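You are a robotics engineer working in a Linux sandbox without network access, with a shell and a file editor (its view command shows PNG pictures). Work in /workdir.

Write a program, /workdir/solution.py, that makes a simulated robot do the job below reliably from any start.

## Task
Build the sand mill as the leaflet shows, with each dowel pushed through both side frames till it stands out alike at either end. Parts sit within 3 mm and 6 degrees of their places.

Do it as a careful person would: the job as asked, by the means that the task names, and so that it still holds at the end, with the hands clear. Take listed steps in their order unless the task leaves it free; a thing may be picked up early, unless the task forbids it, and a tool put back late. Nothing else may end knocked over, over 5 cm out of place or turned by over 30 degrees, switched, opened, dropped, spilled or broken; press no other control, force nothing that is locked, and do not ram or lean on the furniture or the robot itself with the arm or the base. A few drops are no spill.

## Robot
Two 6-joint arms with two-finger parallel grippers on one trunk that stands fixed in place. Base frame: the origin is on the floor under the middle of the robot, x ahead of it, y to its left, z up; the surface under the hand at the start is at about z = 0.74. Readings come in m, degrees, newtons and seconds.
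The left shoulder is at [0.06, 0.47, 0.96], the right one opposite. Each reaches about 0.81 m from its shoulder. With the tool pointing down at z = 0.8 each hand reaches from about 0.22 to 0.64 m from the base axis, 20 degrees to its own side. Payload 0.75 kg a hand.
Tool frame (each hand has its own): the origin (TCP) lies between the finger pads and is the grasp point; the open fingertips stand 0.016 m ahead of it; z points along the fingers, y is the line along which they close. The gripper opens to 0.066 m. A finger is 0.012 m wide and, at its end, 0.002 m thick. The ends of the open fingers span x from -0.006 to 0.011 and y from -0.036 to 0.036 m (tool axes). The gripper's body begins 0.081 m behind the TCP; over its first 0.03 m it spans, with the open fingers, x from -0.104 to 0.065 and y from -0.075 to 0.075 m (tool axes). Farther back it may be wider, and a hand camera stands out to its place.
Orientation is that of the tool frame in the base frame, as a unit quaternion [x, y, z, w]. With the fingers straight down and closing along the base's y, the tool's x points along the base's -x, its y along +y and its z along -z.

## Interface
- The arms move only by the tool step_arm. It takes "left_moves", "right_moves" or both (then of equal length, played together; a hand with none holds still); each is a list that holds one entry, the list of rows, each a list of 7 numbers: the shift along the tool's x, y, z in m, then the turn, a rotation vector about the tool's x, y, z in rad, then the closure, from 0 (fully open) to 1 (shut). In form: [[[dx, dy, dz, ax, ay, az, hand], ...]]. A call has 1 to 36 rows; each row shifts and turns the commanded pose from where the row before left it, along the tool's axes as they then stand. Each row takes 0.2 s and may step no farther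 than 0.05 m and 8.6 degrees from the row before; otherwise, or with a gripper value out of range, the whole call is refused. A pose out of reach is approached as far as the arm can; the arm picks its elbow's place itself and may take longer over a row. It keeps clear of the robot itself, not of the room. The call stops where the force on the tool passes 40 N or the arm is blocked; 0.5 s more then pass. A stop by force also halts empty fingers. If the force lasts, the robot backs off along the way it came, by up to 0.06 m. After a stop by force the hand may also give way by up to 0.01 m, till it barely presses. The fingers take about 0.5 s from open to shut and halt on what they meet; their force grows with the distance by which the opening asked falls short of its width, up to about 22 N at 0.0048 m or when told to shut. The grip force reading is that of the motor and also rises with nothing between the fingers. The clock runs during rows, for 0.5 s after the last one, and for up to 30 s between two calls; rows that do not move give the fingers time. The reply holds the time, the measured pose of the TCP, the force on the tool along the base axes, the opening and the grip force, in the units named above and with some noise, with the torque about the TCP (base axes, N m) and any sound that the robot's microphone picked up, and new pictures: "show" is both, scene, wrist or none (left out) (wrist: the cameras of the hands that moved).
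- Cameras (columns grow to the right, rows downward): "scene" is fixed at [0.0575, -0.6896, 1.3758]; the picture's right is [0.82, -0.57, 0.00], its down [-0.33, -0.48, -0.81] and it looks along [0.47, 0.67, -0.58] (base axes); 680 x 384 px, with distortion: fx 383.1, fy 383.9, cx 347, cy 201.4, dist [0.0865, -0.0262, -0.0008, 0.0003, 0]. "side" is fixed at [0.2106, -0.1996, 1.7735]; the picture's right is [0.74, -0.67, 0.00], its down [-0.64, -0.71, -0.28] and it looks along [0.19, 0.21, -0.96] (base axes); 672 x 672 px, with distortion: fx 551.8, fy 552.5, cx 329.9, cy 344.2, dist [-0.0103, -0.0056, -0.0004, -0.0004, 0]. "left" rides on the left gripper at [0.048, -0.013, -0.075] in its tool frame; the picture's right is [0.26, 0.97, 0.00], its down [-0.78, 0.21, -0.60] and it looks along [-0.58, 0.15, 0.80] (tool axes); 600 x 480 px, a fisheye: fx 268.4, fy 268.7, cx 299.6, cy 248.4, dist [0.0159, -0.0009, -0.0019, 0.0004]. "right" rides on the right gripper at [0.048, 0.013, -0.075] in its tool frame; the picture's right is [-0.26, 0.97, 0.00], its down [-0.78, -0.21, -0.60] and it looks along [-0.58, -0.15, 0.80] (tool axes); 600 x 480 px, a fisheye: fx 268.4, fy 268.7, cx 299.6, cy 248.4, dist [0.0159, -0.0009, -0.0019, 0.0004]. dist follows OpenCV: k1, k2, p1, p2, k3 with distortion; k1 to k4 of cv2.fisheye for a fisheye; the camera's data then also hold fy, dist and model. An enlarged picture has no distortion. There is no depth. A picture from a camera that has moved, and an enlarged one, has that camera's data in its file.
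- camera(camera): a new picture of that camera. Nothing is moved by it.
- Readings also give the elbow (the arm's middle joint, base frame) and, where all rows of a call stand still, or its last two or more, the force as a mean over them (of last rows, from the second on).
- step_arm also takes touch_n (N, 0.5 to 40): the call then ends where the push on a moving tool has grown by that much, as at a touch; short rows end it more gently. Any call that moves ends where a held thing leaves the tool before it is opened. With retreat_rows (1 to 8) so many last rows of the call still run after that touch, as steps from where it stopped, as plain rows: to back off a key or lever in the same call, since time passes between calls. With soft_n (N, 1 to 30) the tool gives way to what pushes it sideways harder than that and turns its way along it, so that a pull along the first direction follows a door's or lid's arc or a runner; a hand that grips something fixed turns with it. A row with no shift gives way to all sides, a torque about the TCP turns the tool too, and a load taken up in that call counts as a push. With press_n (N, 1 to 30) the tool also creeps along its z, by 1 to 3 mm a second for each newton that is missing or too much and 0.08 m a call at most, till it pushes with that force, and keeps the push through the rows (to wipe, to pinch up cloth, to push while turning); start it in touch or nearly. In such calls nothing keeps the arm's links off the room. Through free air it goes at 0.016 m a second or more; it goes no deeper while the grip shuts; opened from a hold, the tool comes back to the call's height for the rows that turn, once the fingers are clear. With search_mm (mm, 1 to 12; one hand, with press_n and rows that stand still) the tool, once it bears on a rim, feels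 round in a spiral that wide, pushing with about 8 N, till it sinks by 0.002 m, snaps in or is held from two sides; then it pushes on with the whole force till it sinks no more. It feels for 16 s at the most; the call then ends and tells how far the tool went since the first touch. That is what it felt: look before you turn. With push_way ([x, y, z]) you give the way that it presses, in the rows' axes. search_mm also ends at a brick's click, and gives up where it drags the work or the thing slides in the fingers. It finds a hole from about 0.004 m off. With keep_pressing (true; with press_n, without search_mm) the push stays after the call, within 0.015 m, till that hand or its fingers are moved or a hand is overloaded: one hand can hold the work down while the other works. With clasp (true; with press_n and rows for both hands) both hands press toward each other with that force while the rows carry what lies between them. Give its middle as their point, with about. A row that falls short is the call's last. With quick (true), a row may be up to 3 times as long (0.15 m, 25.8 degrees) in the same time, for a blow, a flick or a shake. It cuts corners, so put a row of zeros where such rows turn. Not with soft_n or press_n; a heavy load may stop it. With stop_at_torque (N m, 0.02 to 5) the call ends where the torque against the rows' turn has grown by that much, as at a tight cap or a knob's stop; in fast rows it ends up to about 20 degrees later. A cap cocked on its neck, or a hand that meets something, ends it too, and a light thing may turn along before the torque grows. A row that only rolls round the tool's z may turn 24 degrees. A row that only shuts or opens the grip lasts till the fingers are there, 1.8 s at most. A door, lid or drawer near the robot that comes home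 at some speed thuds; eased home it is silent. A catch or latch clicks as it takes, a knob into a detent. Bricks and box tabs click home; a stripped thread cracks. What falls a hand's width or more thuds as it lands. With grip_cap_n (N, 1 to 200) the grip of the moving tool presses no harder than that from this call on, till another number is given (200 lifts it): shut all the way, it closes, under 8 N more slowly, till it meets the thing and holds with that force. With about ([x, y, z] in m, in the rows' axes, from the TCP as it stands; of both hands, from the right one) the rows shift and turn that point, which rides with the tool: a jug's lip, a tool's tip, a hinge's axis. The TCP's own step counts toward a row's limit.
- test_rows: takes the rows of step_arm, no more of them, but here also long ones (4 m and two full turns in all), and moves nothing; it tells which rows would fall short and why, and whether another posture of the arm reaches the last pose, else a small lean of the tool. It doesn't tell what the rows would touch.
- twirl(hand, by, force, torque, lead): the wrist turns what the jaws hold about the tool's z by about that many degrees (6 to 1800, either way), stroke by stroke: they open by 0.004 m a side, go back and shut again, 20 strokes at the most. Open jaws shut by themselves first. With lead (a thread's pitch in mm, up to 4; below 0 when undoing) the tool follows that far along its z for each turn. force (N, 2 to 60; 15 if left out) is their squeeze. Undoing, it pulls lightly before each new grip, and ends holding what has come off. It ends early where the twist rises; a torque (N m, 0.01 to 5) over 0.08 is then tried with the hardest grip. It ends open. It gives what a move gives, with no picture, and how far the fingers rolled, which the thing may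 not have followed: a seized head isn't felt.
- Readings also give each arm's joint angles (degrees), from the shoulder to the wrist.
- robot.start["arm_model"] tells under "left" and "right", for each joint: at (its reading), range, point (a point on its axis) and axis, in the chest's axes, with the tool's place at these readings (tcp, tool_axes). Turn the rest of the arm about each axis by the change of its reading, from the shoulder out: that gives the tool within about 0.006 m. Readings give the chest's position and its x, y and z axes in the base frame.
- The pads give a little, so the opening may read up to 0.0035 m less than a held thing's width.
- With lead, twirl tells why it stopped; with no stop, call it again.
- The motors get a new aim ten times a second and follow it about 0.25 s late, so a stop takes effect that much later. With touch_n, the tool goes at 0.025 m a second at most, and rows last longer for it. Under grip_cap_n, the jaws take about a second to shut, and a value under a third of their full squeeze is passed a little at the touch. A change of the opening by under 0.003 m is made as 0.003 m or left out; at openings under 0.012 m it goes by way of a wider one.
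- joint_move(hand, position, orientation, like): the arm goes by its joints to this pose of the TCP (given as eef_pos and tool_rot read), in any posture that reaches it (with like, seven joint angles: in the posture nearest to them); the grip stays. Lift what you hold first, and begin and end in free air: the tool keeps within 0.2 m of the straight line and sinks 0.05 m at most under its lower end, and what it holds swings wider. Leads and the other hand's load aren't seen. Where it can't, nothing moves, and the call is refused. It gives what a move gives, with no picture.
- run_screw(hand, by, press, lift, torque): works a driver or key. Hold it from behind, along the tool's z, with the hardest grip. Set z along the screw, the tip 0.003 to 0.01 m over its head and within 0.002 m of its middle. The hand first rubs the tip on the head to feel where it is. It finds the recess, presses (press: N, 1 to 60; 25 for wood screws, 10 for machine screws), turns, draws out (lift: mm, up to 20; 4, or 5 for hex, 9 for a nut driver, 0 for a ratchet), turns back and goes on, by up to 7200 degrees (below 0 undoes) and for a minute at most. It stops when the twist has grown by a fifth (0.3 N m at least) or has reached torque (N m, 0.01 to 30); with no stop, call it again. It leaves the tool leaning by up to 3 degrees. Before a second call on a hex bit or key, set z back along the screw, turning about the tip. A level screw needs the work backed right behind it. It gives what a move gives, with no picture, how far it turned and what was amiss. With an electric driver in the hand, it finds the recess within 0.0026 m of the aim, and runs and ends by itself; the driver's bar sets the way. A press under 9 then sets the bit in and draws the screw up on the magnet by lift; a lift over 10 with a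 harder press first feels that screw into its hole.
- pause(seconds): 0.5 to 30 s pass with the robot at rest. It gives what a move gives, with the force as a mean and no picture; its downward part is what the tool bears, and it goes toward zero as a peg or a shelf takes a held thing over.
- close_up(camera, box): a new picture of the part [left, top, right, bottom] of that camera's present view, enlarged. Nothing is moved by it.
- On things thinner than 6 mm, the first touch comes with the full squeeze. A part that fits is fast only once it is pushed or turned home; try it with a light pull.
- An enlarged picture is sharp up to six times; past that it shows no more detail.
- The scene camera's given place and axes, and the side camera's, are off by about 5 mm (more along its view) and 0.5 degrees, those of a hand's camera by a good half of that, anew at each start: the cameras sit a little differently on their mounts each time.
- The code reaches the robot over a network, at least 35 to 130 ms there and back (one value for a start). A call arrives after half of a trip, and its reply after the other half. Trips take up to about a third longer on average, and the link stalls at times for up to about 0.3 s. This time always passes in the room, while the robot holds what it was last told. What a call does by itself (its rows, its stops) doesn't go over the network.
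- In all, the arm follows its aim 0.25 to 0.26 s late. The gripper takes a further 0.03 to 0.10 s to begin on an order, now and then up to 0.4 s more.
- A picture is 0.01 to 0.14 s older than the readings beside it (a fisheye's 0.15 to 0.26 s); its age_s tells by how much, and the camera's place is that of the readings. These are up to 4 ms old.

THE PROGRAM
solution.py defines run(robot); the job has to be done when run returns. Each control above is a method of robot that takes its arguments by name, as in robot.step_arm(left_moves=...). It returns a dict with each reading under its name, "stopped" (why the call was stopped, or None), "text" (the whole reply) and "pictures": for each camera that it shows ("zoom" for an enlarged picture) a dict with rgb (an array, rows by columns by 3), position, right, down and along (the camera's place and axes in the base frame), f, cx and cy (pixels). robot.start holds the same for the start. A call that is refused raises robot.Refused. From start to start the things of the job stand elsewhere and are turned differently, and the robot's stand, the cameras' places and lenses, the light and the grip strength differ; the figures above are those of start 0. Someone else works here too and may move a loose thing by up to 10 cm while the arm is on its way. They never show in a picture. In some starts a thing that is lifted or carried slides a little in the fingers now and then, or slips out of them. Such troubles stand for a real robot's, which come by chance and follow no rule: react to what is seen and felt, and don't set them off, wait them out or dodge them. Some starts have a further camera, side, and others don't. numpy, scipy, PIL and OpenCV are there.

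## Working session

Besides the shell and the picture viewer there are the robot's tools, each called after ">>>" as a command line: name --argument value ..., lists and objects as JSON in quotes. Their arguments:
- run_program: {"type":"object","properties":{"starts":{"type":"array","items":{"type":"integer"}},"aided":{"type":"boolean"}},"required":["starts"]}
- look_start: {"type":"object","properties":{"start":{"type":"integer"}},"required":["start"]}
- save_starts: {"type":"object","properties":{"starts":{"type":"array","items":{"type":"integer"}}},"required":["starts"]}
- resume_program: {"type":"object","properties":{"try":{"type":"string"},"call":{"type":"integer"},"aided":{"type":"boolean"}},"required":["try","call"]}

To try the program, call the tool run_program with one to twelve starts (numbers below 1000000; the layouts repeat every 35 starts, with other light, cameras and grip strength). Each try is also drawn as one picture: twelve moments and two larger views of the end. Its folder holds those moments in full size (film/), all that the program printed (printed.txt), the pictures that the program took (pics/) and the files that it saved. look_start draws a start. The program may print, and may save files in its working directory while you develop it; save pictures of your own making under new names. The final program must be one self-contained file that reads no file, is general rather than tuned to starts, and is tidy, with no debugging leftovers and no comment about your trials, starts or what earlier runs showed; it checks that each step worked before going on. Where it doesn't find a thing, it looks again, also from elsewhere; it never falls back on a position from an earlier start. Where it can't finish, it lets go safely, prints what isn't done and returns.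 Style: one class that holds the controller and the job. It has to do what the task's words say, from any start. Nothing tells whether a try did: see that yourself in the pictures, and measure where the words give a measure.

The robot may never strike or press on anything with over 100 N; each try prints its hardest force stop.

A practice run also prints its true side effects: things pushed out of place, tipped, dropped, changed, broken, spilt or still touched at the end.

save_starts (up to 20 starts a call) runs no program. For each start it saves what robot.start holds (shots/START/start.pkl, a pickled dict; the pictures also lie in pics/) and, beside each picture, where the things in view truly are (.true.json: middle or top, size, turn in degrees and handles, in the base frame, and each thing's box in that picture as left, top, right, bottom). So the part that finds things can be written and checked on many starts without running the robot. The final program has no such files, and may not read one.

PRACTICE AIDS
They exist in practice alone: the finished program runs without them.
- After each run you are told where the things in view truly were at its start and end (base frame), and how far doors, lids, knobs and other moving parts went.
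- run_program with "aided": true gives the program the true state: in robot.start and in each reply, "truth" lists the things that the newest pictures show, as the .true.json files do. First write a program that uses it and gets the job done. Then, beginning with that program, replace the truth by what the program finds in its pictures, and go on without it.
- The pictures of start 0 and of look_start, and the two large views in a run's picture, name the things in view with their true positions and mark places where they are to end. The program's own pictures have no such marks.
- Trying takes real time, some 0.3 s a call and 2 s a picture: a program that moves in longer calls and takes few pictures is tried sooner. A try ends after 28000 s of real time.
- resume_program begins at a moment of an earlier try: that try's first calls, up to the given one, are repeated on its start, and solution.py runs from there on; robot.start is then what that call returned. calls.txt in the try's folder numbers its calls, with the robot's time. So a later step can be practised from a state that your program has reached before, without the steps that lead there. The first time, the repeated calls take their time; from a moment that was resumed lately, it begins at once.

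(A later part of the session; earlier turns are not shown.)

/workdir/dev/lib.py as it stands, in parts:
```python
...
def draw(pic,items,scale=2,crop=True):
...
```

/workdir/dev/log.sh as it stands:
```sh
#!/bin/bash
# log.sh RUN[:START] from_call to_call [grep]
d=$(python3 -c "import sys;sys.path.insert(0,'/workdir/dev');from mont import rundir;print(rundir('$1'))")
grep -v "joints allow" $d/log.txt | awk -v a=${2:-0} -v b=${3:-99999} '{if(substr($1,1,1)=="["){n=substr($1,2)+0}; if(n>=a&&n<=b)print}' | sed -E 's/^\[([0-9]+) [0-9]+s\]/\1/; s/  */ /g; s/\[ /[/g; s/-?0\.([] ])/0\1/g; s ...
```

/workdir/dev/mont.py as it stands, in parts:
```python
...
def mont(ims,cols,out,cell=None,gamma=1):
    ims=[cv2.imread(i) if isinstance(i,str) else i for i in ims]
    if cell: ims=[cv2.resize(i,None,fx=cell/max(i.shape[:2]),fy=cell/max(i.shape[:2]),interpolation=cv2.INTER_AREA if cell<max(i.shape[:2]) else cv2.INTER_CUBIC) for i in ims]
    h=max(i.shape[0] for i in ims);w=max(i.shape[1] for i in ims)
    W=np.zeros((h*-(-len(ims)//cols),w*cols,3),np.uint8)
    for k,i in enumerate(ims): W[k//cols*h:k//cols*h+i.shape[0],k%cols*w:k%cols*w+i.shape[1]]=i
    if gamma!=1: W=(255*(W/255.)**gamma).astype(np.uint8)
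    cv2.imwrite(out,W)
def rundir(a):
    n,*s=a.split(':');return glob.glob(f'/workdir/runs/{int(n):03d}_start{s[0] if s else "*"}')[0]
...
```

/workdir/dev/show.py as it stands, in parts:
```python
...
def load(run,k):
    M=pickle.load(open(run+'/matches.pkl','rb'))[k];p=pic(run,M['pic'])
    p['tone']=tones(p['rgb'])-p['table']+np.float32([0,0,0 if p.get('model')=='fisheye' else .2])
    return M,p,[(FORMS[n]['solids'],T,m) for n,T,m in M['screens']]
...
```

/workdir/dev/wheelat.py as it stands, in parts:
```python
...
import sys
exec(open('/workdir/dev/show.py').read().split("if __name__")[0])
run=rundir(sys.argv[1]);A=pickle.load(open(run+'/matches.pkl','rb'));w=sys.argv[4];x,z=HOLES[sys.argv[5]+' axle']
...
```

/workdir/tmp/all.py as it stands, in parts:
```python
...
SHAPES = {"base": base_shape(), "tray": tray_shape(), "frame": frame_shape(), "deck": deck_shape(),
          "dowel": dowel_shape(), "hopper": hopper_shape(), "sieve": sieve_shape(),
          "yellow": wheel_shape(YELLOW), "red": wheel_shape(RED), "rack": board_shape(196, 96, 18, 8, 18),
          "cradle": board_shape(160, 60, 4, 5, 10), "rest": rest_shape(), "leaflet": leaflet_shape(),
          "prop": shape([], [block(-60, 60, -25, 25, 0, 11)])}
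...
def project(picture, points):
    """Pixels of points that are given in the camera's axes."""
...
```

View /workdir/tmp/a.png

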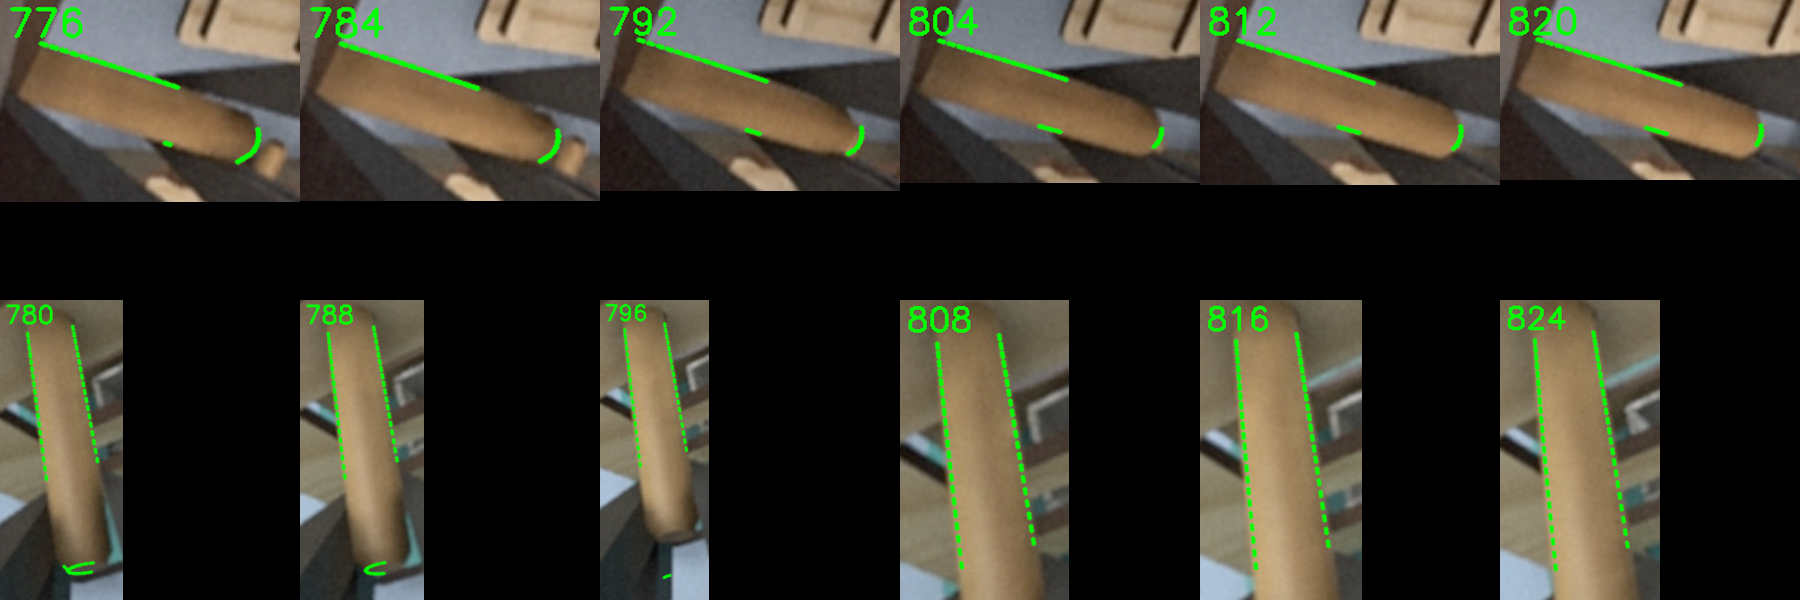

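```bash
cd /workdir && export OMP_NUM_THREADS=1 && cat > tmp/s29.py <<'EOF'
__name__='x'
exec(open('/workdir/dev/show.py').read())
run=rundir('069:107');ims=[]
for k,which in((784,'pose'),(792,'guess'),(792,'pose'),(788,'pose'),(796,'guess'),(808,'pose')):
    M,p,scr=load(run,k);T=M[which]
    im=draw(p,[(SHAPES[M['kind']],T,[])],5,False);c=(project(p,T[:3,3][None]-T[:3,1][None]*.03)[0]*5).astype(int)
    im=im[max(c[1]-350,0):c[1]+350,max(c[0]-400,0):c[0]+400].copy();cv2.putText(im,f'{k} {which}',(5,35),0,1.2,(0,255,0),2);ims.append(im)
mont(ims,3,'/workdir/tmp/a.png',600,.8)
EOF
python3 tmp/s29.py; sed -n 1,78p src/f_sight.py
```

```text
    # ------------------------------------------------------------ looking

    def arm_shapes(self, hand):
        """The fingers, the palm and the links of an arm, each with its pose."""
        stand = self.place(hand + " stand")
        turns, elbow = chain(self.q[hand] + self.offsets[hand])[:2]
        return hand_shapes(hand, self.place(hand), self.opening[hand]) + [
            (LINK, stand @ pose(elbow, turns[2])), (LINK, stand @ pose(turn=turns[1]))]

    def screens(self, hand, camera, but=()):
        """All that may hide something from a hand's camera at that pose."""
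        back, own = inv(camera), self.local[hand + " camera"]
        bodies = [(FINGERS[s]["solids"], inv(own) @ shift(y=s * self.opening[hand] / 2), 2 * MM) for s in (1, -1)]
        bodies += [(form["solids"], back @ T, 2 * MM) for form, T in self.arm_shapes(OTHER[hand])]
        return bodies + [(SHAPES[kind]["solids"], back @ self.place(name), 0.3 * MM)
                         for name, kind in self.kind.items() if name not in but]

    def develop(self, hand, picture):
        tone = tones(picture["rgb"])
        if hand not in self.table_tone:
            self.table_tone[hand] = table_tone(picture, tone, self.place(hand + " camera"))
        exposure = np.float32([0, 0, 0 if picture.get("model") == "fisheye" else 0.2])
        return dict(picture, hand=hand, tone=tone - self.table_tone[hand] + exposure)

    def slip(self, name, mm, degrees):
        """The spread of a held part's motion between the pads, in its own axes."""
        change = adjoint(inv(self.local[name]) @ shift(3.5, 0, 11))
        return change @ spread(mm * np.array([1, 0.2, 1]), degrees * np.array([0.5, 1, 0.5])) @ change.T

    def jolt(self, name):
        """The spread of a part's pose after a slip or a knock."""
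        if self.parent[name] in HANDS:
            return spread((0.4, 5, 0.4), 0.5) if name in self.fitted and name in self.dowels else self.slip(name, 7, 10)
        if name in self.frames and name in self.fitted:
            return 9 * np.outer(LEANING, LEANING)
        if self.parent[name] is not None:
            return spread(2, 2)
        roll = np.r_[np.cross(Y, self.place(name)[2, :3]) * 0.028, Y] * 15 * DEG * (self.kind[name] in WHEELS)
        return self.upright(self.place(name), (6, 6, 0.3), (0.2, 0.2, 5)) + np.outer(roll, roll)

    def give(self, name):
        """The spread by which a held dowel may lift and tip the frames that it leads through, and the deck with them."""
        if name not in (*self.frames, "deck") or not {*map(self.held, HANDS)} & {*self.dowels} & {*self.fitted}:
            return np.zeros((6, 6))
        change = adjoint(inv(self.place(name)) @ self.place("base"))
        return change @ spread((0.1, 0, 1.5), (0, 0.6, 0)) @ change.T

    def match(self, picture, name):
        """Measures a part in a picture just taken. True if it is there, False if not, None if out of sight."""
        camera, form = picture["hand"] + " camera", SHAPES[self.kind[name]]
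        guess, doubt = inv(self.place(camera)) @ self.place(name), self.doubt(name, camera) + MODEL_ERROR + self.give(name)
        screens = self.screens(picture["hand"], self.place(camera), but=[name])
        found = self.last_fit = refit(picture, form, guess, doubt, self.jolt(name), screens)
        if found is None:
            return None
        if found["share"] < (0.3 if np.trace(doubt[:3, :3]) < (8 * MM) ** 2 else 0.55):
            return False
        if found["surprise"] > 25:
            if name in self.fitted or found["share"] < 0.7 or found["weakest"] < 0.35 or found["count"] < 100:
                return False
            self.loosen(name, spread(3, 3))
        if found["jolted"]:
            self.loosen(name, self.jolt(name))
        self.absorb(name, camera, found)
        return True

    def absorb(self, name, camera, found):
        """Takes a fit into the filter, blurred by what the models may be off; a large step is taken in two."""
        sight, change = np.r_[inv(found["pose"])[:3, 3] - found["middle"], 0, 0, 0], adjoint(pose(found["middle"]))
        error = change @ (spread(0.1, 0.1) + 0.003 ** 2 * np.outer(sight, sight)) @ change.T + self.give(name)
        blur = np.linalg.inv(np.eye(6) + found["matrix"] @ error)
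        for weight in (0.03, 1):
            step = log(inv(self.place(name)) @ self.place(camera) @ found["pose"])
            if weight == 1 or norm(step[3:]) > 1.5 * DEG:
                self.learn(self.rates(name, camera), weight * blur @ found["matrix"],
                           weight * blur @ (found["vector"] + found["matrix"] @ step))
```

View /workdir/tmp/a.png

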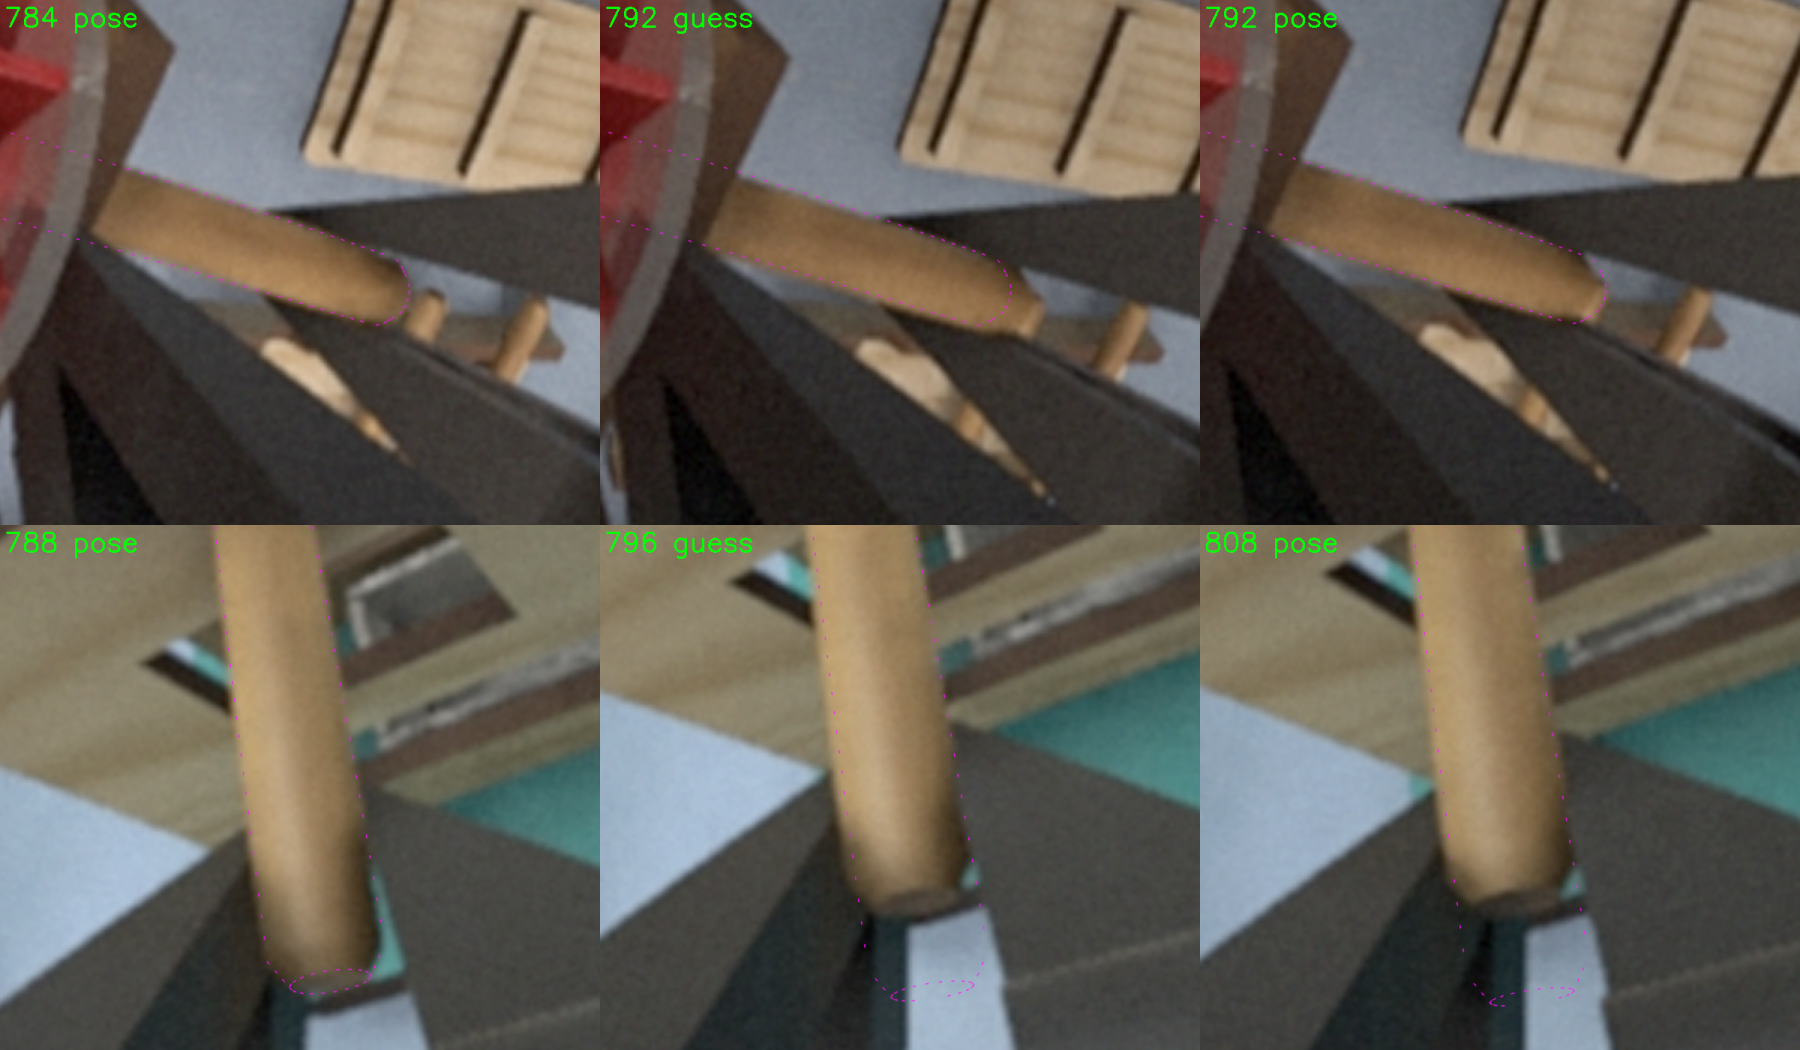

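```bash
cd /workdir && grep -n "def refit" -B2 -A32 src/c_vision*.py; W=150 dev/log.sh 069:107 542 545 | grep -v surplus; grep -c WIDE runs/06[79]*/log.txt | tr '\n' ' '; grep -h 'WIDE' runs/06[79]*/log.txt | grep -i 'dowel' | tr -s ' ' | cut -c1-130 | head -60
```

```text
src/c_vision.py-256-
src/c_vision.py-257-
src/c_vision.py:258:def refit(picture, form, T, doubt, jolt, bodies):
src/c_vision.py-259-    """Like fit; where the result is poor, it looks farther afield and takes what is clearly better."""
src/c_vision.py-260-    def merit(found):
src/c_vision.py-261-        return found["share"] + 0.5 * found["weakest"] - min(found["surprise"], 60) / 150
src/c_vision.py-262-
src/c_vision.py-263-    near = fit(picture, form, T, doubt, bodies)
src/c_vision.py-264-    if near is None or (near["share"] > 0.6 and near["weakest"] > 0.35 and near["surprise"] < 25):
src/c_vision.py-265-        return near
src/c_vision.py-266-    far = max(filter(None, (fit(picture, form, T, doubt + jolt, bodies, seed) for seed in range(3))), key=merit, default=near)
src/c_vision.py-267-    margin = 0.06 + 1.2 / np.sqrt(min(near["count"], far["count"])) * (near["surprise"] < 25)
src/c_vision.py-268-    return dict(far, jolted=True) if far["share"] > 0.5 and merit(far) > merit(near) + margin else near
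src/c_vision.py-269-
src/c_vision.py-270-
src/c_vision.py-271-def table_tone(picture, tone, camera):
src/c_vision.py-272-    """The commonest colour among the pixels that look onto the table, the dark gripper aside."""
src/c_vision.py-273-    grid = np.stack(np.meshgrid(np.linspace(0.27, 0.65, 60), np.linspace(-0.5, 0.5, 120), TABLE_TOP), -1).reshape(-1, 3)
src/c_vision.py-274-    points = apply(inv(camera), grid)
src/c_vision.py-275-    column, row = project(picture, points[in_view(picture, points)]).T.astype(int)
src/c_vision.py-276-    samples = tone[row, column]
src/c_vision.py-277-    samples = samples[samples[:, 2] > np.percentile(samples[:, 2], 90) - 0.6]
src/c_vision.py-278-    some = samples[::max(1, len(samples) // 200)]
src/c_vision.py-279-    close = norm((samples - some[:, None]) / [0.04, 0.04, 0.15]) < 1
src/c_vision.py-280-    return samples[close[close.sum(1).argmax()]].mean(0)
543 m677 p224 l base 0.57/0.30 n62 s1 [0 -0.5 0 0 0 0 ]
543 m678 p224 l frame 1 0.62/0.42 n131 s5 [-0.1 0.3 1.3 0.3 0.1 0.2]
543 m679 p224 l frame 2 0.79/0.65 n163 s1 [0.2 0 0.8 0.1 0.5 -0.1]
543 m680 p224 l dowel 3 0.86/0.62 n28 s1 [0.1 -0.4 0 -0.6 0 -0.4]
544 m681 p225 r base 0.90/0.61 n33 s1 [-0.1 0.2 0 0.1 0 0 ]
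544 m682 p225 r frame 1 0.63/0.39 n68 s3 [-0.3 0 -0.4 -0.2 0.2 0.1]
544 m683 p225 r frame 2 0.76/0.58 n330 s3 [0.2 0.1 1.2 0.1 0.5 -0.1]
544 m684 p225 r dowel 3 0.86/0.57 n52 s0 [0 0 -0.4 -0.5 0 0.1]
544 FED 1 2 left 18.7 d [1.0 -38.2 1.0] [0.6 0.7] w [1.4 1.7 1.1] l [1.3 1.0] b [400.6 91.9 -15.1] s [0.5 -0.3 0.2 0.6 0.3 -0.2] [-0.8 0.3 -0.4 -0.4 -
544 twist 12 -3.0
runs/067_start91/log.txt:20 runs/067_start92/log.txt:8 runs/067_start93/log.txt:18 runs/067_start94/log.txt:12 runs/067_start95/log.txt:8 runs/067_start96/log.txt:27 runs/067_start97/log.txt:9 runs/067_start98/log.txt:26 runs/069_start100/log.txt:17 runs/069_start101/log.txt:9 runs/069_start102/log.txt:11 runs/069_start104/log.txt:11 runs/069_start105/log.txt:7 runs/069_start106/log.txt:10 runs/069_start107/log.txt:29 runs/069_start99/log.txt:16 [671 1044s] m760 p267 r dowel 3: True WIDE sh 0.88/0.83 n 42 sur 0 [ 0.3 -0.3 0.1 0.9 -0. -0.5]
[877 1338s] m1057 p360 r dowel 1: True WIDE sh 0.80/0.72 n 117 sur 1 [-3.3 -0.3 -0.4 0.1 -0. 0.5]
[1037 1548s] m1331 p437 rz dowel 2: True WIDE sh 0.94/0.82 n 30 sur 4 [-3.6 1.8 -0. -0.1 0. 0.3]
[908 1411s] m1025 p367 l dowel 2: True WIDE sh 0.75/0.68 n 47 sur 1 [-1.9 1.6 0.3 0.3 0. 0.7]
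[958 1470s] m1136 p395 r dowel 1: True WIDE sh 0.80/0.75 n 117 sur 1 [ 2.8 -0.9 -0.4 0.1 -0. 0.8]
[1061 1614s] m1339 p445 rz dowel 1: True WIDE sh 0.90/0.69 n 55 sur 2 [ 0.9 0.9 2.7 -1.1 0. 0.4]
[276 452s] m243 p95 lz dowel 4: True WIDE sh 0.85/0.79 n 128 sur 6 [ 0.8 0.3 -0.3 0.8 -0. 0.1]
[437 645s] m492 p170 r dowel 4: True WIDE sh 0.84/0.83 n 42 sur 0 [ 0.3 -0.1 -0.3 0.4 -0. -0.7]
[999 1420s] m1396 p428 lz dowel 1: True WIDE sh 0.89/0.67 n 58 sur 1 [ 0.1 0.2 2.3 0.1 -0. 0.1]
[897 1345s] m1096 p372 rz dowel 3: True WIDE sh 0.60/0.13 n 80 sur 1 [ 1. 0.1 -0.8 -1. 0. -1.5]
[1045 1539s] m1367 p441 r dowel 3: True WIDE sh 0.95/0.93 n 19 sur 3 [-1.3 0.4 3. -0.7 0. -0.5]
[274 445s] m257 p101 lz dowel 4: True WIDE sh 0.77/0.50 n 91 sur 1 [-1.1 0.2 -0.3 -0. 0.2 -0.4]
[545 883s] m533 p209 l dowel 4: True WIDE sh 0.85/0.68 n 18 sur 0 [-1.3 0.9 -0.5 -0.4 0.1 -0.9]
[803 1244s] m876 p321 rz dowel 4: True WIDE sh 0.93/0.88 n 54 sur 0 [-0.7 0.6 0.7 -0.2 0. 0.7]
[951 1390s] m1140 p394 l dowel 4: True WIDE sh 0.79/0.71 n 41 sur 1 [-1.1 -1.4 -0.8 -1.1 0. 1.1]
[954 1390s] m1143 p397 lz dowel 4: True WIDE sh 0.71/0.40 n 48 sur 2 [ 1.1 1.8 1.3 1.2 -0. -1.6]
[1416 1948s] m1949 p616 l dowel 3: True WIDE sh 0.70/0.61 n 45 sur 6 [-0.7 2.2 2.7 3. 0. -1.3]
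[1419 1948s] m1955 p619 lz dowel 3: True WIDE sh 0.79/0.65 n 48 sur 6 [-0. -2.5 -3.2 -3.2 -0. 1.5]
[1525 2091s] m2082 p668 lz dowel 1: True WIDE sh 0.67/0.51 n 104 sur 0 [-0.2 -1. 0.6 0. -0. -0.1]
[1623 2226s] m2209 p713 l dowel 4: True WIDE sh 0.82/0.78 n 36 sur 1 [-0.8 0.8 0.8 1.7 -0. -0.8]
[504 727s] m632 p208 r dowel 4: True WIDE sh 0.88/0.87 n 56 sur 1 [ 1.1 0.2 0.7 1.1 0. -0.9]
[831 1155s] m1159 p362 rz dowel 2: True WIDE sh 0.70/0.38 n 67 sur 3 [-2.2 -0.1 -0.7 -0.7 0. 2.6]
[635 1041s] m743 p253 l dowel 2: True WIDE sh 0.90/0.82 n 26 sur 0 [ 0.8 -1.2 -2.7 -1.3 -0. -0.2]
[860 1373s] m1093 p356 l dowel 3: True WIDE sh 0.63/0.55 n 61 sur 0 [ 1.8 0.5 -0.6 -0.8 0. -2.3]
[870 1386s] m1123 p362 l dowel 3: True WIDE sh 0.65/0.43 n 47 sur 0 [-1.2 -1.1 -4. -0.3 0. -1.2]
[880 1398s] m1158 p369 r dowel 3: True WIDE sh 0.93/0.87 n 22 sur 0 [-0.5 2.5 -0.6 -0.8 0.1 0.5]
[882 1402s] m1163 p370 l dowel 3: True WIDE sh 0.75/0.50 n 39 sur 1 [ 1.7 -8.2 0.1 1. -0.4 -1.9]
[892 1414s] m1198 p377 r dowel 3: True WIDE sh 0.93/0.85 n 37 sur 3 [ 1.3 -0.8 1. 10.2 0.2 -8.4]
[894 1418s] m1203 p378 l dowel 3: True WIDE sh 0.69/0.59 n 25 sur 4 [ 2.7 -1.8 2.2 -12.3 0.5 6.6]
[908 1434s] m1248 p387 r dowel 3: True WIDE sh 0.96/0.81 n 37 sur 0 [-1.5 -0.4 -2.1 2.3 0. -0.3]
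[917 1447s] m1273 p392 l dowel 3: True WIDE sh 0.79/0.32 n 25 sur 1 [-2.6 0. -4.5 -0.4 0. 0.2]
[955 1508s] m1359 p412 lz dowel 1: True WIDE sh 0.75/0.65 n 54 sur 0 [-0.3 0.9 -0.8 -0.2 -0. 0.5]
[961 1514s] m1367 p417 l dowel 3: True WIDE sh 0.76/0.46 n 27 sur 9 [ 4.6 2.4 -2. -0.8 -0.3 3.3]
[969 1521s] m1377 p423 r dowel 3: True WIDE sh 0.61/0.30 n 88 sur 14 [-2.6 0.4 0.8 -2.1 0. -6.8]
[997 1556s] m1413 p436 l dowel 3: True WIDE sh 0.76/0.73 n 77 sur 4 [-0.4 3.4 0.2 2.1 -0. 1.7]
[494 805s] m546 p195 lz dowel 2: True WIDE sh 0.96/0.95 n 27 sur 0 [ 0.4 -0.6 -1.1 -1. 0.3 0.2]
[849 1303s] m1076 p358 lz dowel 3: True WIDE sh 0.77/0.38 n 60 sur 1 [-0.8 -0.1 -0.3 -0.6 0. 1.3]
[788 1145s] m1039 p341 l dowel 3: True WIDE sh 0.94/0.88 n 74 sur 3 [ 0. 1.7 -2.6 -0.2 -0.1 0.6]
[795 1145s] m1046 p348 lz dowel 3: True WIDE sh 0.62/0.44 n 74 sur 2 [-0.5 -0.8 2.5 -0.6 0. 0.2]
[818 1118s] m1147 p358 l dowel 2: True WIDE sh 0.90/0.75 n 79 sur 1 [-1. -0.6 1.3 -0.1 -0. -0.2]
[969 1300s] m1459 p433 l dowel 2: True WIDE sh 0.81/0.57 n 41 sur 2 [-1.2 -0.1 -1.3 1.9 -0. -1.6]
[970 1300s] m1467 p434 r dowel 2: True WIDE sh 0.92/0.91 n 84 sur 3 [ 0.5 -0.6 2.2 -1.4 0. 2.7]
[778 1252s] m888 p312 r dowel 1: True WIDE sh 0.90/0.85 n 44 sur 1 [-1.5 0.2 -0.1 -0.2 -0. 1.5]
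[1050 1620s] m1433 p451 rz dowel 3: True WIDE sh 0.66/0.40 n 70 sur 1 [-0.3 -0.7 1.7 -0.1 0. -0.1]
[558 848s] m718 p233 l dowel 1: True WIDE sh 0.85/0.78 n 42 sur 2 [-1. 2.3 -2.5 0. -0. -0.3]
[660 1008s] m793 p273 l dowel 3: True WIDE sh 0.87/0.78 n 98 sur 6 [-5.9 2.1 -0.2 0.6 -0.6 10.3]
[596 907s] m729 p245 r dowel 2: True WIDE sh 0.84/0.80 n 42 sur 0 [ 0.2 0.2 0.4 0.6 -0. 0. ]
[652 986s] m773 p267 r dowel 2: True WIDE sh 0.71/0.68 n 42 sur 3 [ 2.8 0.8 0.4 1.8 -0. -1.4]
[613 943s] m792 p252 l dowel 3: True WIDE sh 0.88/0.85 n 21 sur 2 [-0.5 -6.7 0.3 0. -0.2 0.1]
[649 1007s] m845 p265 l dowel 3: True WIDE sh 0.94/0.89 n 72 sur 5 [ 2.6 4.5 -2.8 3.9 0.9 3. ]
[655 1012s] m853 p269 r dowel 3: True WIDE sh 0.63/0.13 n 77 sur 6 [ 0.6 -0.4 1.3 -4.3 0. 2.3]
[660 1012s] m862 p274 l dowel 3: True WIDE sh 0.95/0.93 n 63 sur 5 [ 0.8 3.1 -1.9 2.3 0. -0.4]
[1248 1861s] m1650 p521 l dowel 3: True WIDE sh 0.84/0.32 n 67 sur 5 [-2.1 -0.2 3.2 -1.9 0.3 0.8]
[1253 1861s] m1655 p526 lz dowel 3: True WIDE sh 0.85/0.29 n 53 sur 4 [ 0.8 1.1 -2.3 -3.6 -0.2 -2.8]
[1258 1867s] m1663 p530 rz dowel 4: True WIDE sh 0.77/0.64 n 42 sur 0 [-0.5 0.2 -0.3 -0.3 -0. 0.5]
[1271 1881s] m1675 p535 l dowel 3: True WIDE sh 0.79/0.20 n 45 sur 2 [ 0.2 -0.5 0.2 -1.5 -0.1 2.5]
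[1426 2086s] m1852 p603 r dowel 4: True WIDE sh 0.88/0.79 n 44 sur 1 [-0.4 -1.1 -0.7 -0.9 -0. 0.6]
[1571 2256s] m2142 p681 lz dowel 4: True WIDE sh 0.70/0.63 n 42 sur 1 [-0.3 -1.6 -0.2 0.3 -0. 0.1]
[1578 2261s] m2154 p686 l dowel 4: True WIDE sh 0.70/0.65 n 43 sur 1 [-1.1 0.5 -0.8 1.2 0. -1. ]
[1579 2261s] m2162 p687 r dowel 3: True WIDE sh 0.78/0.66 n 40 sur 1 [-0.1 1. -0.6 0.6 -0. -1. ]
```

```bash
cd /workdir && ls && wc -l src/*.py
```

```text
__pycache__
dev
pics
runs
shots
solution.py
src
src_bak_0700
src_bak_1000
src_bak_1230
src_bak_1300
src_bak_1530
src_bak_1600
src_bak_1800
src_bak_2045
src_bak_2200
start0
tmp
tools_layout.py
tools_overview.py
    94 src/a_head.py
   222 src/b_shapes.py
   280 src/c_vision.py
   147 src/c_vision2.py
   186 src/d_arm.py
   100 src/d_holds.py
   266 src/e_core.py
   130 src/f_sight.py
   188 src/f_sight2.py
   182 src/g_plan.py
   234 src/h_handle.py
   100 src/h_site.py
   594 src/i_job.py
   156 src/k_run.py
  2879 total
```

```bash
cd /workdir && cat src/f_sight.py
```

```text
    # ------------------------------------------------------------ looking

    def arm_shapes(self, hand):
        """The fingers, the palm and the links of an arm, each with its pose."""
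        stand = self.place(hand + " stand")
        turns, elbow = chain(self.q[hand] + self.offsets[hand])[:2]
        return hand_shapes(hand, self.place(hand), self.opening[hand]) + [
            (LINK, stand @ pose(elbow, turns[2])), (LINK, stand @ pose(turn=turns[1]))]

    def screens(self, hand, camera, but=()):
        """All that may hide something from a hand's camera at that pose."""
        back, own = inv(camera), self.local[hand + " camera"]
        bodies = [(FINGERS[s]["solids"], inv(own) @ shift(y=s * self.opening[hand] / 2), 2 * MM) for s in (1, -1)]
        bodies += [(form["solids"], back @ T, 2 * MM) for form, T in self.arm_shapes(OTHER[hand])]
        return bodies + [(SHAPES[kind]["solids"], back @ self.place(name), 0.3 * MM)
                         for name, kind in self.kind.items() if name not in but]

    def develop(self, hand, picture):
        tone = tones(picture["rgb"])
        if hand not in self.table_tone:
            self.table_tone[hand] = table_tone(picture, tone, self.place(hand + " camera"))
        exposure = np.float32([0, 0, 0 if picture.get("model") == "fisheye" else 0.2])
        return dict(picture, hand=hand, tone=tone - self.table_tone[hand] + exposure)

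    def slip(self, name, mm, degrees):
        """The spread of a held part's motion between the pads, in its own axes."""
        change = adjoint(inv(self.local[name]) @ shift(3.5, 0, 11))
        return change @ spread(mm * np.array([1, 0.2, 1]), degrees * np.array([0.5, 1, 0.5])) @ change.T

    def jolt(self, name):
        """The spread of a part's pose after a slip or a knock."""
        if self.parent[name] in HANDS:
            return spread((0.4, 5, 0.4), 0.5) if name in self.fitted and name in self.dowels else self.slip(name, 7, 10)
        if name in self.frames and name in self.fitted:
            return 9 * np.outer(LEANING, LEANING)
        if self.parent[name] is not None:
            return spread(2, 2)
        roll = np.r_[np.cross(Y, self.place(name)[2, :3]) * 0.028, Y] * 15 * DEG * (self.kind[name] in WHEELS)
        return self.upright(self.place(name), (6, 6, 0.3), (0.2, 0.2, 5)) + np.outer(roll, roll)

    def give(self, name):
        """The spread by which a held dowel may lift and tip the frames that it leads through, and the deck with them."""
        if name not in (*self.frames, "deck") or not {*map(self.held, HANDS)} & {*self.dowels} & {*self.fitted}:
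            return np.zeros((6, 6))
        change = adjoint(inv(self.place(name)) @ self.place("base"))
        return change @ spread((0.1, 0, 1.5), (0, 0.6, 0)) @ change.T

    def match(self, picture, name):
        """Measures a part in a picture just taken. True if it is there, False if not, None if out of sight."""
        camera, form = picture["hand"] + " camera", SHAPES[self.kind[name]]
        guess, doubt = inv(self.place(camera)) @ self.place(name), self.doubt(name, camera) + MODEL_ERROR + self.give(name)
        screens = self.screens(picture["hand"], self.place(camera), but=[name])
        found = self.last_fit = refit(picture, form, guess, doubt, self.jolt(name), screens)
        if found is None:
            return None
        if found["share"] < (0.3 if np.trace(doubt[:3, :3]) < (8 * MM) ** 2 else 0.55):
            return False
        if found["surprise"] > 25:
            if name in self.fitted or found["share"] < 0.7 or found["weakest"] < 0.35 or found["count"] < 100:
                return False
            self.loosen(name, spread(3, 3))
        if found["jolted"]:
            self.loosen(name, self.jolt(name))
        self.absorb(name, camera, found)
        return True

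    def absorb(self, name, camera, found):
        """Takes a fit into the filter, blurred by what the models may be off; a large step is taken in two."""
        sight, change = np.r_[inv(found["pose"])[:3, 3] - found["middle"], 0, 0, 0], adjoint(pose(found["middle"]))
        error = change @ (spread(0.1, 0.1) + 0.003 ** 2 * np.outer(sight, sight)) @ change.T + self.give(name)
        blur = np.linalg.inv(np.eye(6) + found["matrix"] @ error)
        for weight in (0.03, 1):
            step = log(inv(self.place(name)) @ self.place(camera) @ found["pose"])
            if weight == 1 or norm(step[3:]) > 1.5 * DEG:
                self.learn(self.rates(name, camera), weight * blur @ found["matrix"],
                           weight * blur @ (found["vector"] + found["matrix"] @ step))

    def look(self, hand, *names, close=False, at=None):
        """Measures parts with a hand's camera, and tells for each what match does.
        Then it looks closer at each of them, or at all around one point."""
        for arm in HANDS:
            self.loosen(arm, spread(0.1, 0.03))
        whole = self.develop(hand, self.robot.camera(camera=hand)["pictures"][hand])
        seen = [self.match(whole, name) for name in names]
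        found = [name for name, there in zip(names, seen) if there]
        for name in found if close else ():
            self.look_closer(hand, apply(self.place(name), SHAPES[self.kind[name]]["points"]), [name])
        if at is not None and found:
            self.look_closer(hand, at + 0.03 * np.vstack([np.eye(3), -np.eye(3)]), found)
        return seen

    def look_closer(self, hand, points, names):
        """Measures parts in an enlarged picture of these points, unless they are large enough as they are."""
        lens, points = self.lens[hand], apply(inv(self.place(hand + " camera")), points)
        pixels = project(lens, points[in_view(lens, points)])
        if len(pixels) < 4 or np.ptp(pixels, axis=0).max() > 260:
            return
        half = max(np.ptp(pixels, axis=0).max() / 2 + 12, 60)
        middle = np.clip((pixels.min(0) + pixels.max(0)) / 2, half, np.array(lens["rgb"].shape[1::-1]) - half - 1)
        box = [int(v) for v in (*(middle - half), *(middle + half))]
        picture = self.develop(hand, self.robot.close_up(camera=hand, box=box)["pictures"]["zoom"])
        for name in names:
            self.match(picture, name)

    def insight(self, hand, tool, name):
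        """How much a picture from that pose of the tool would tell about a part."""
        camera = tool @ self.local[hand + " camera"]
        seen = marks(self.lens[hand], SHAPES[self.kind[name]], inv(camera) @ self.place(name),
                     self.screens(hand, camera, but=[name]), 200)
        if seen is None:
            return 0.0
        matrix = seen["rate"].T @ seen["rate"] / max(1, len(seen["rate"]) / 40)
        return 0.5 * np.linalg.slogdet(np.eye(6) + spread(1, 1) @ np.linalg.solve(np.eye(6) + matrix @ MODEL_ERROR, matrix))[1]

    def viewpoints(self, hand, focus, names, keep_clear=()):
        """Postures from which a hand's camera shows these parts well, the best first; with no parts, new ones from afar."""
        ranges = ((-180, 10, -180, 180), (180, 85, 180, 280)) if names else ((-180, 0, -180, 280), (180, 50, 180, 400))
        azimuth, tilt, roll, distance = self.dice.uniform(*ranges, (1500, 4)).T
        eye = self.local[hand + " camera"][:3, 3] / MM
        tools = pose(focus) @ pointing(azimuth, tilt, roll) @ shift(0.15 * distance - eye[0], -eye[1], -distance - eye[2])
        if names:
            tools[0] = self.place(hand)
        q = self.joints(hand, tools)
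        cost = strain(q) + 0.3 * np.abs(np.abs(q - self.q[hand]).max(1) - (0 if names else 1.2))
        some = np.argsort(cost)[:min(300, np.isfinite(cost).sum())]
        if len(some):
            some = some[self.gaps(hand, q[some], self.obstacles(hand, more=keep_clear)) > CLEARANCE][:40]
        gain = [sum(self.insight(hand, tools[k], name) for name in names) for k in some]
        return q[some[np.argsort(cost[some] - gain)]]
```

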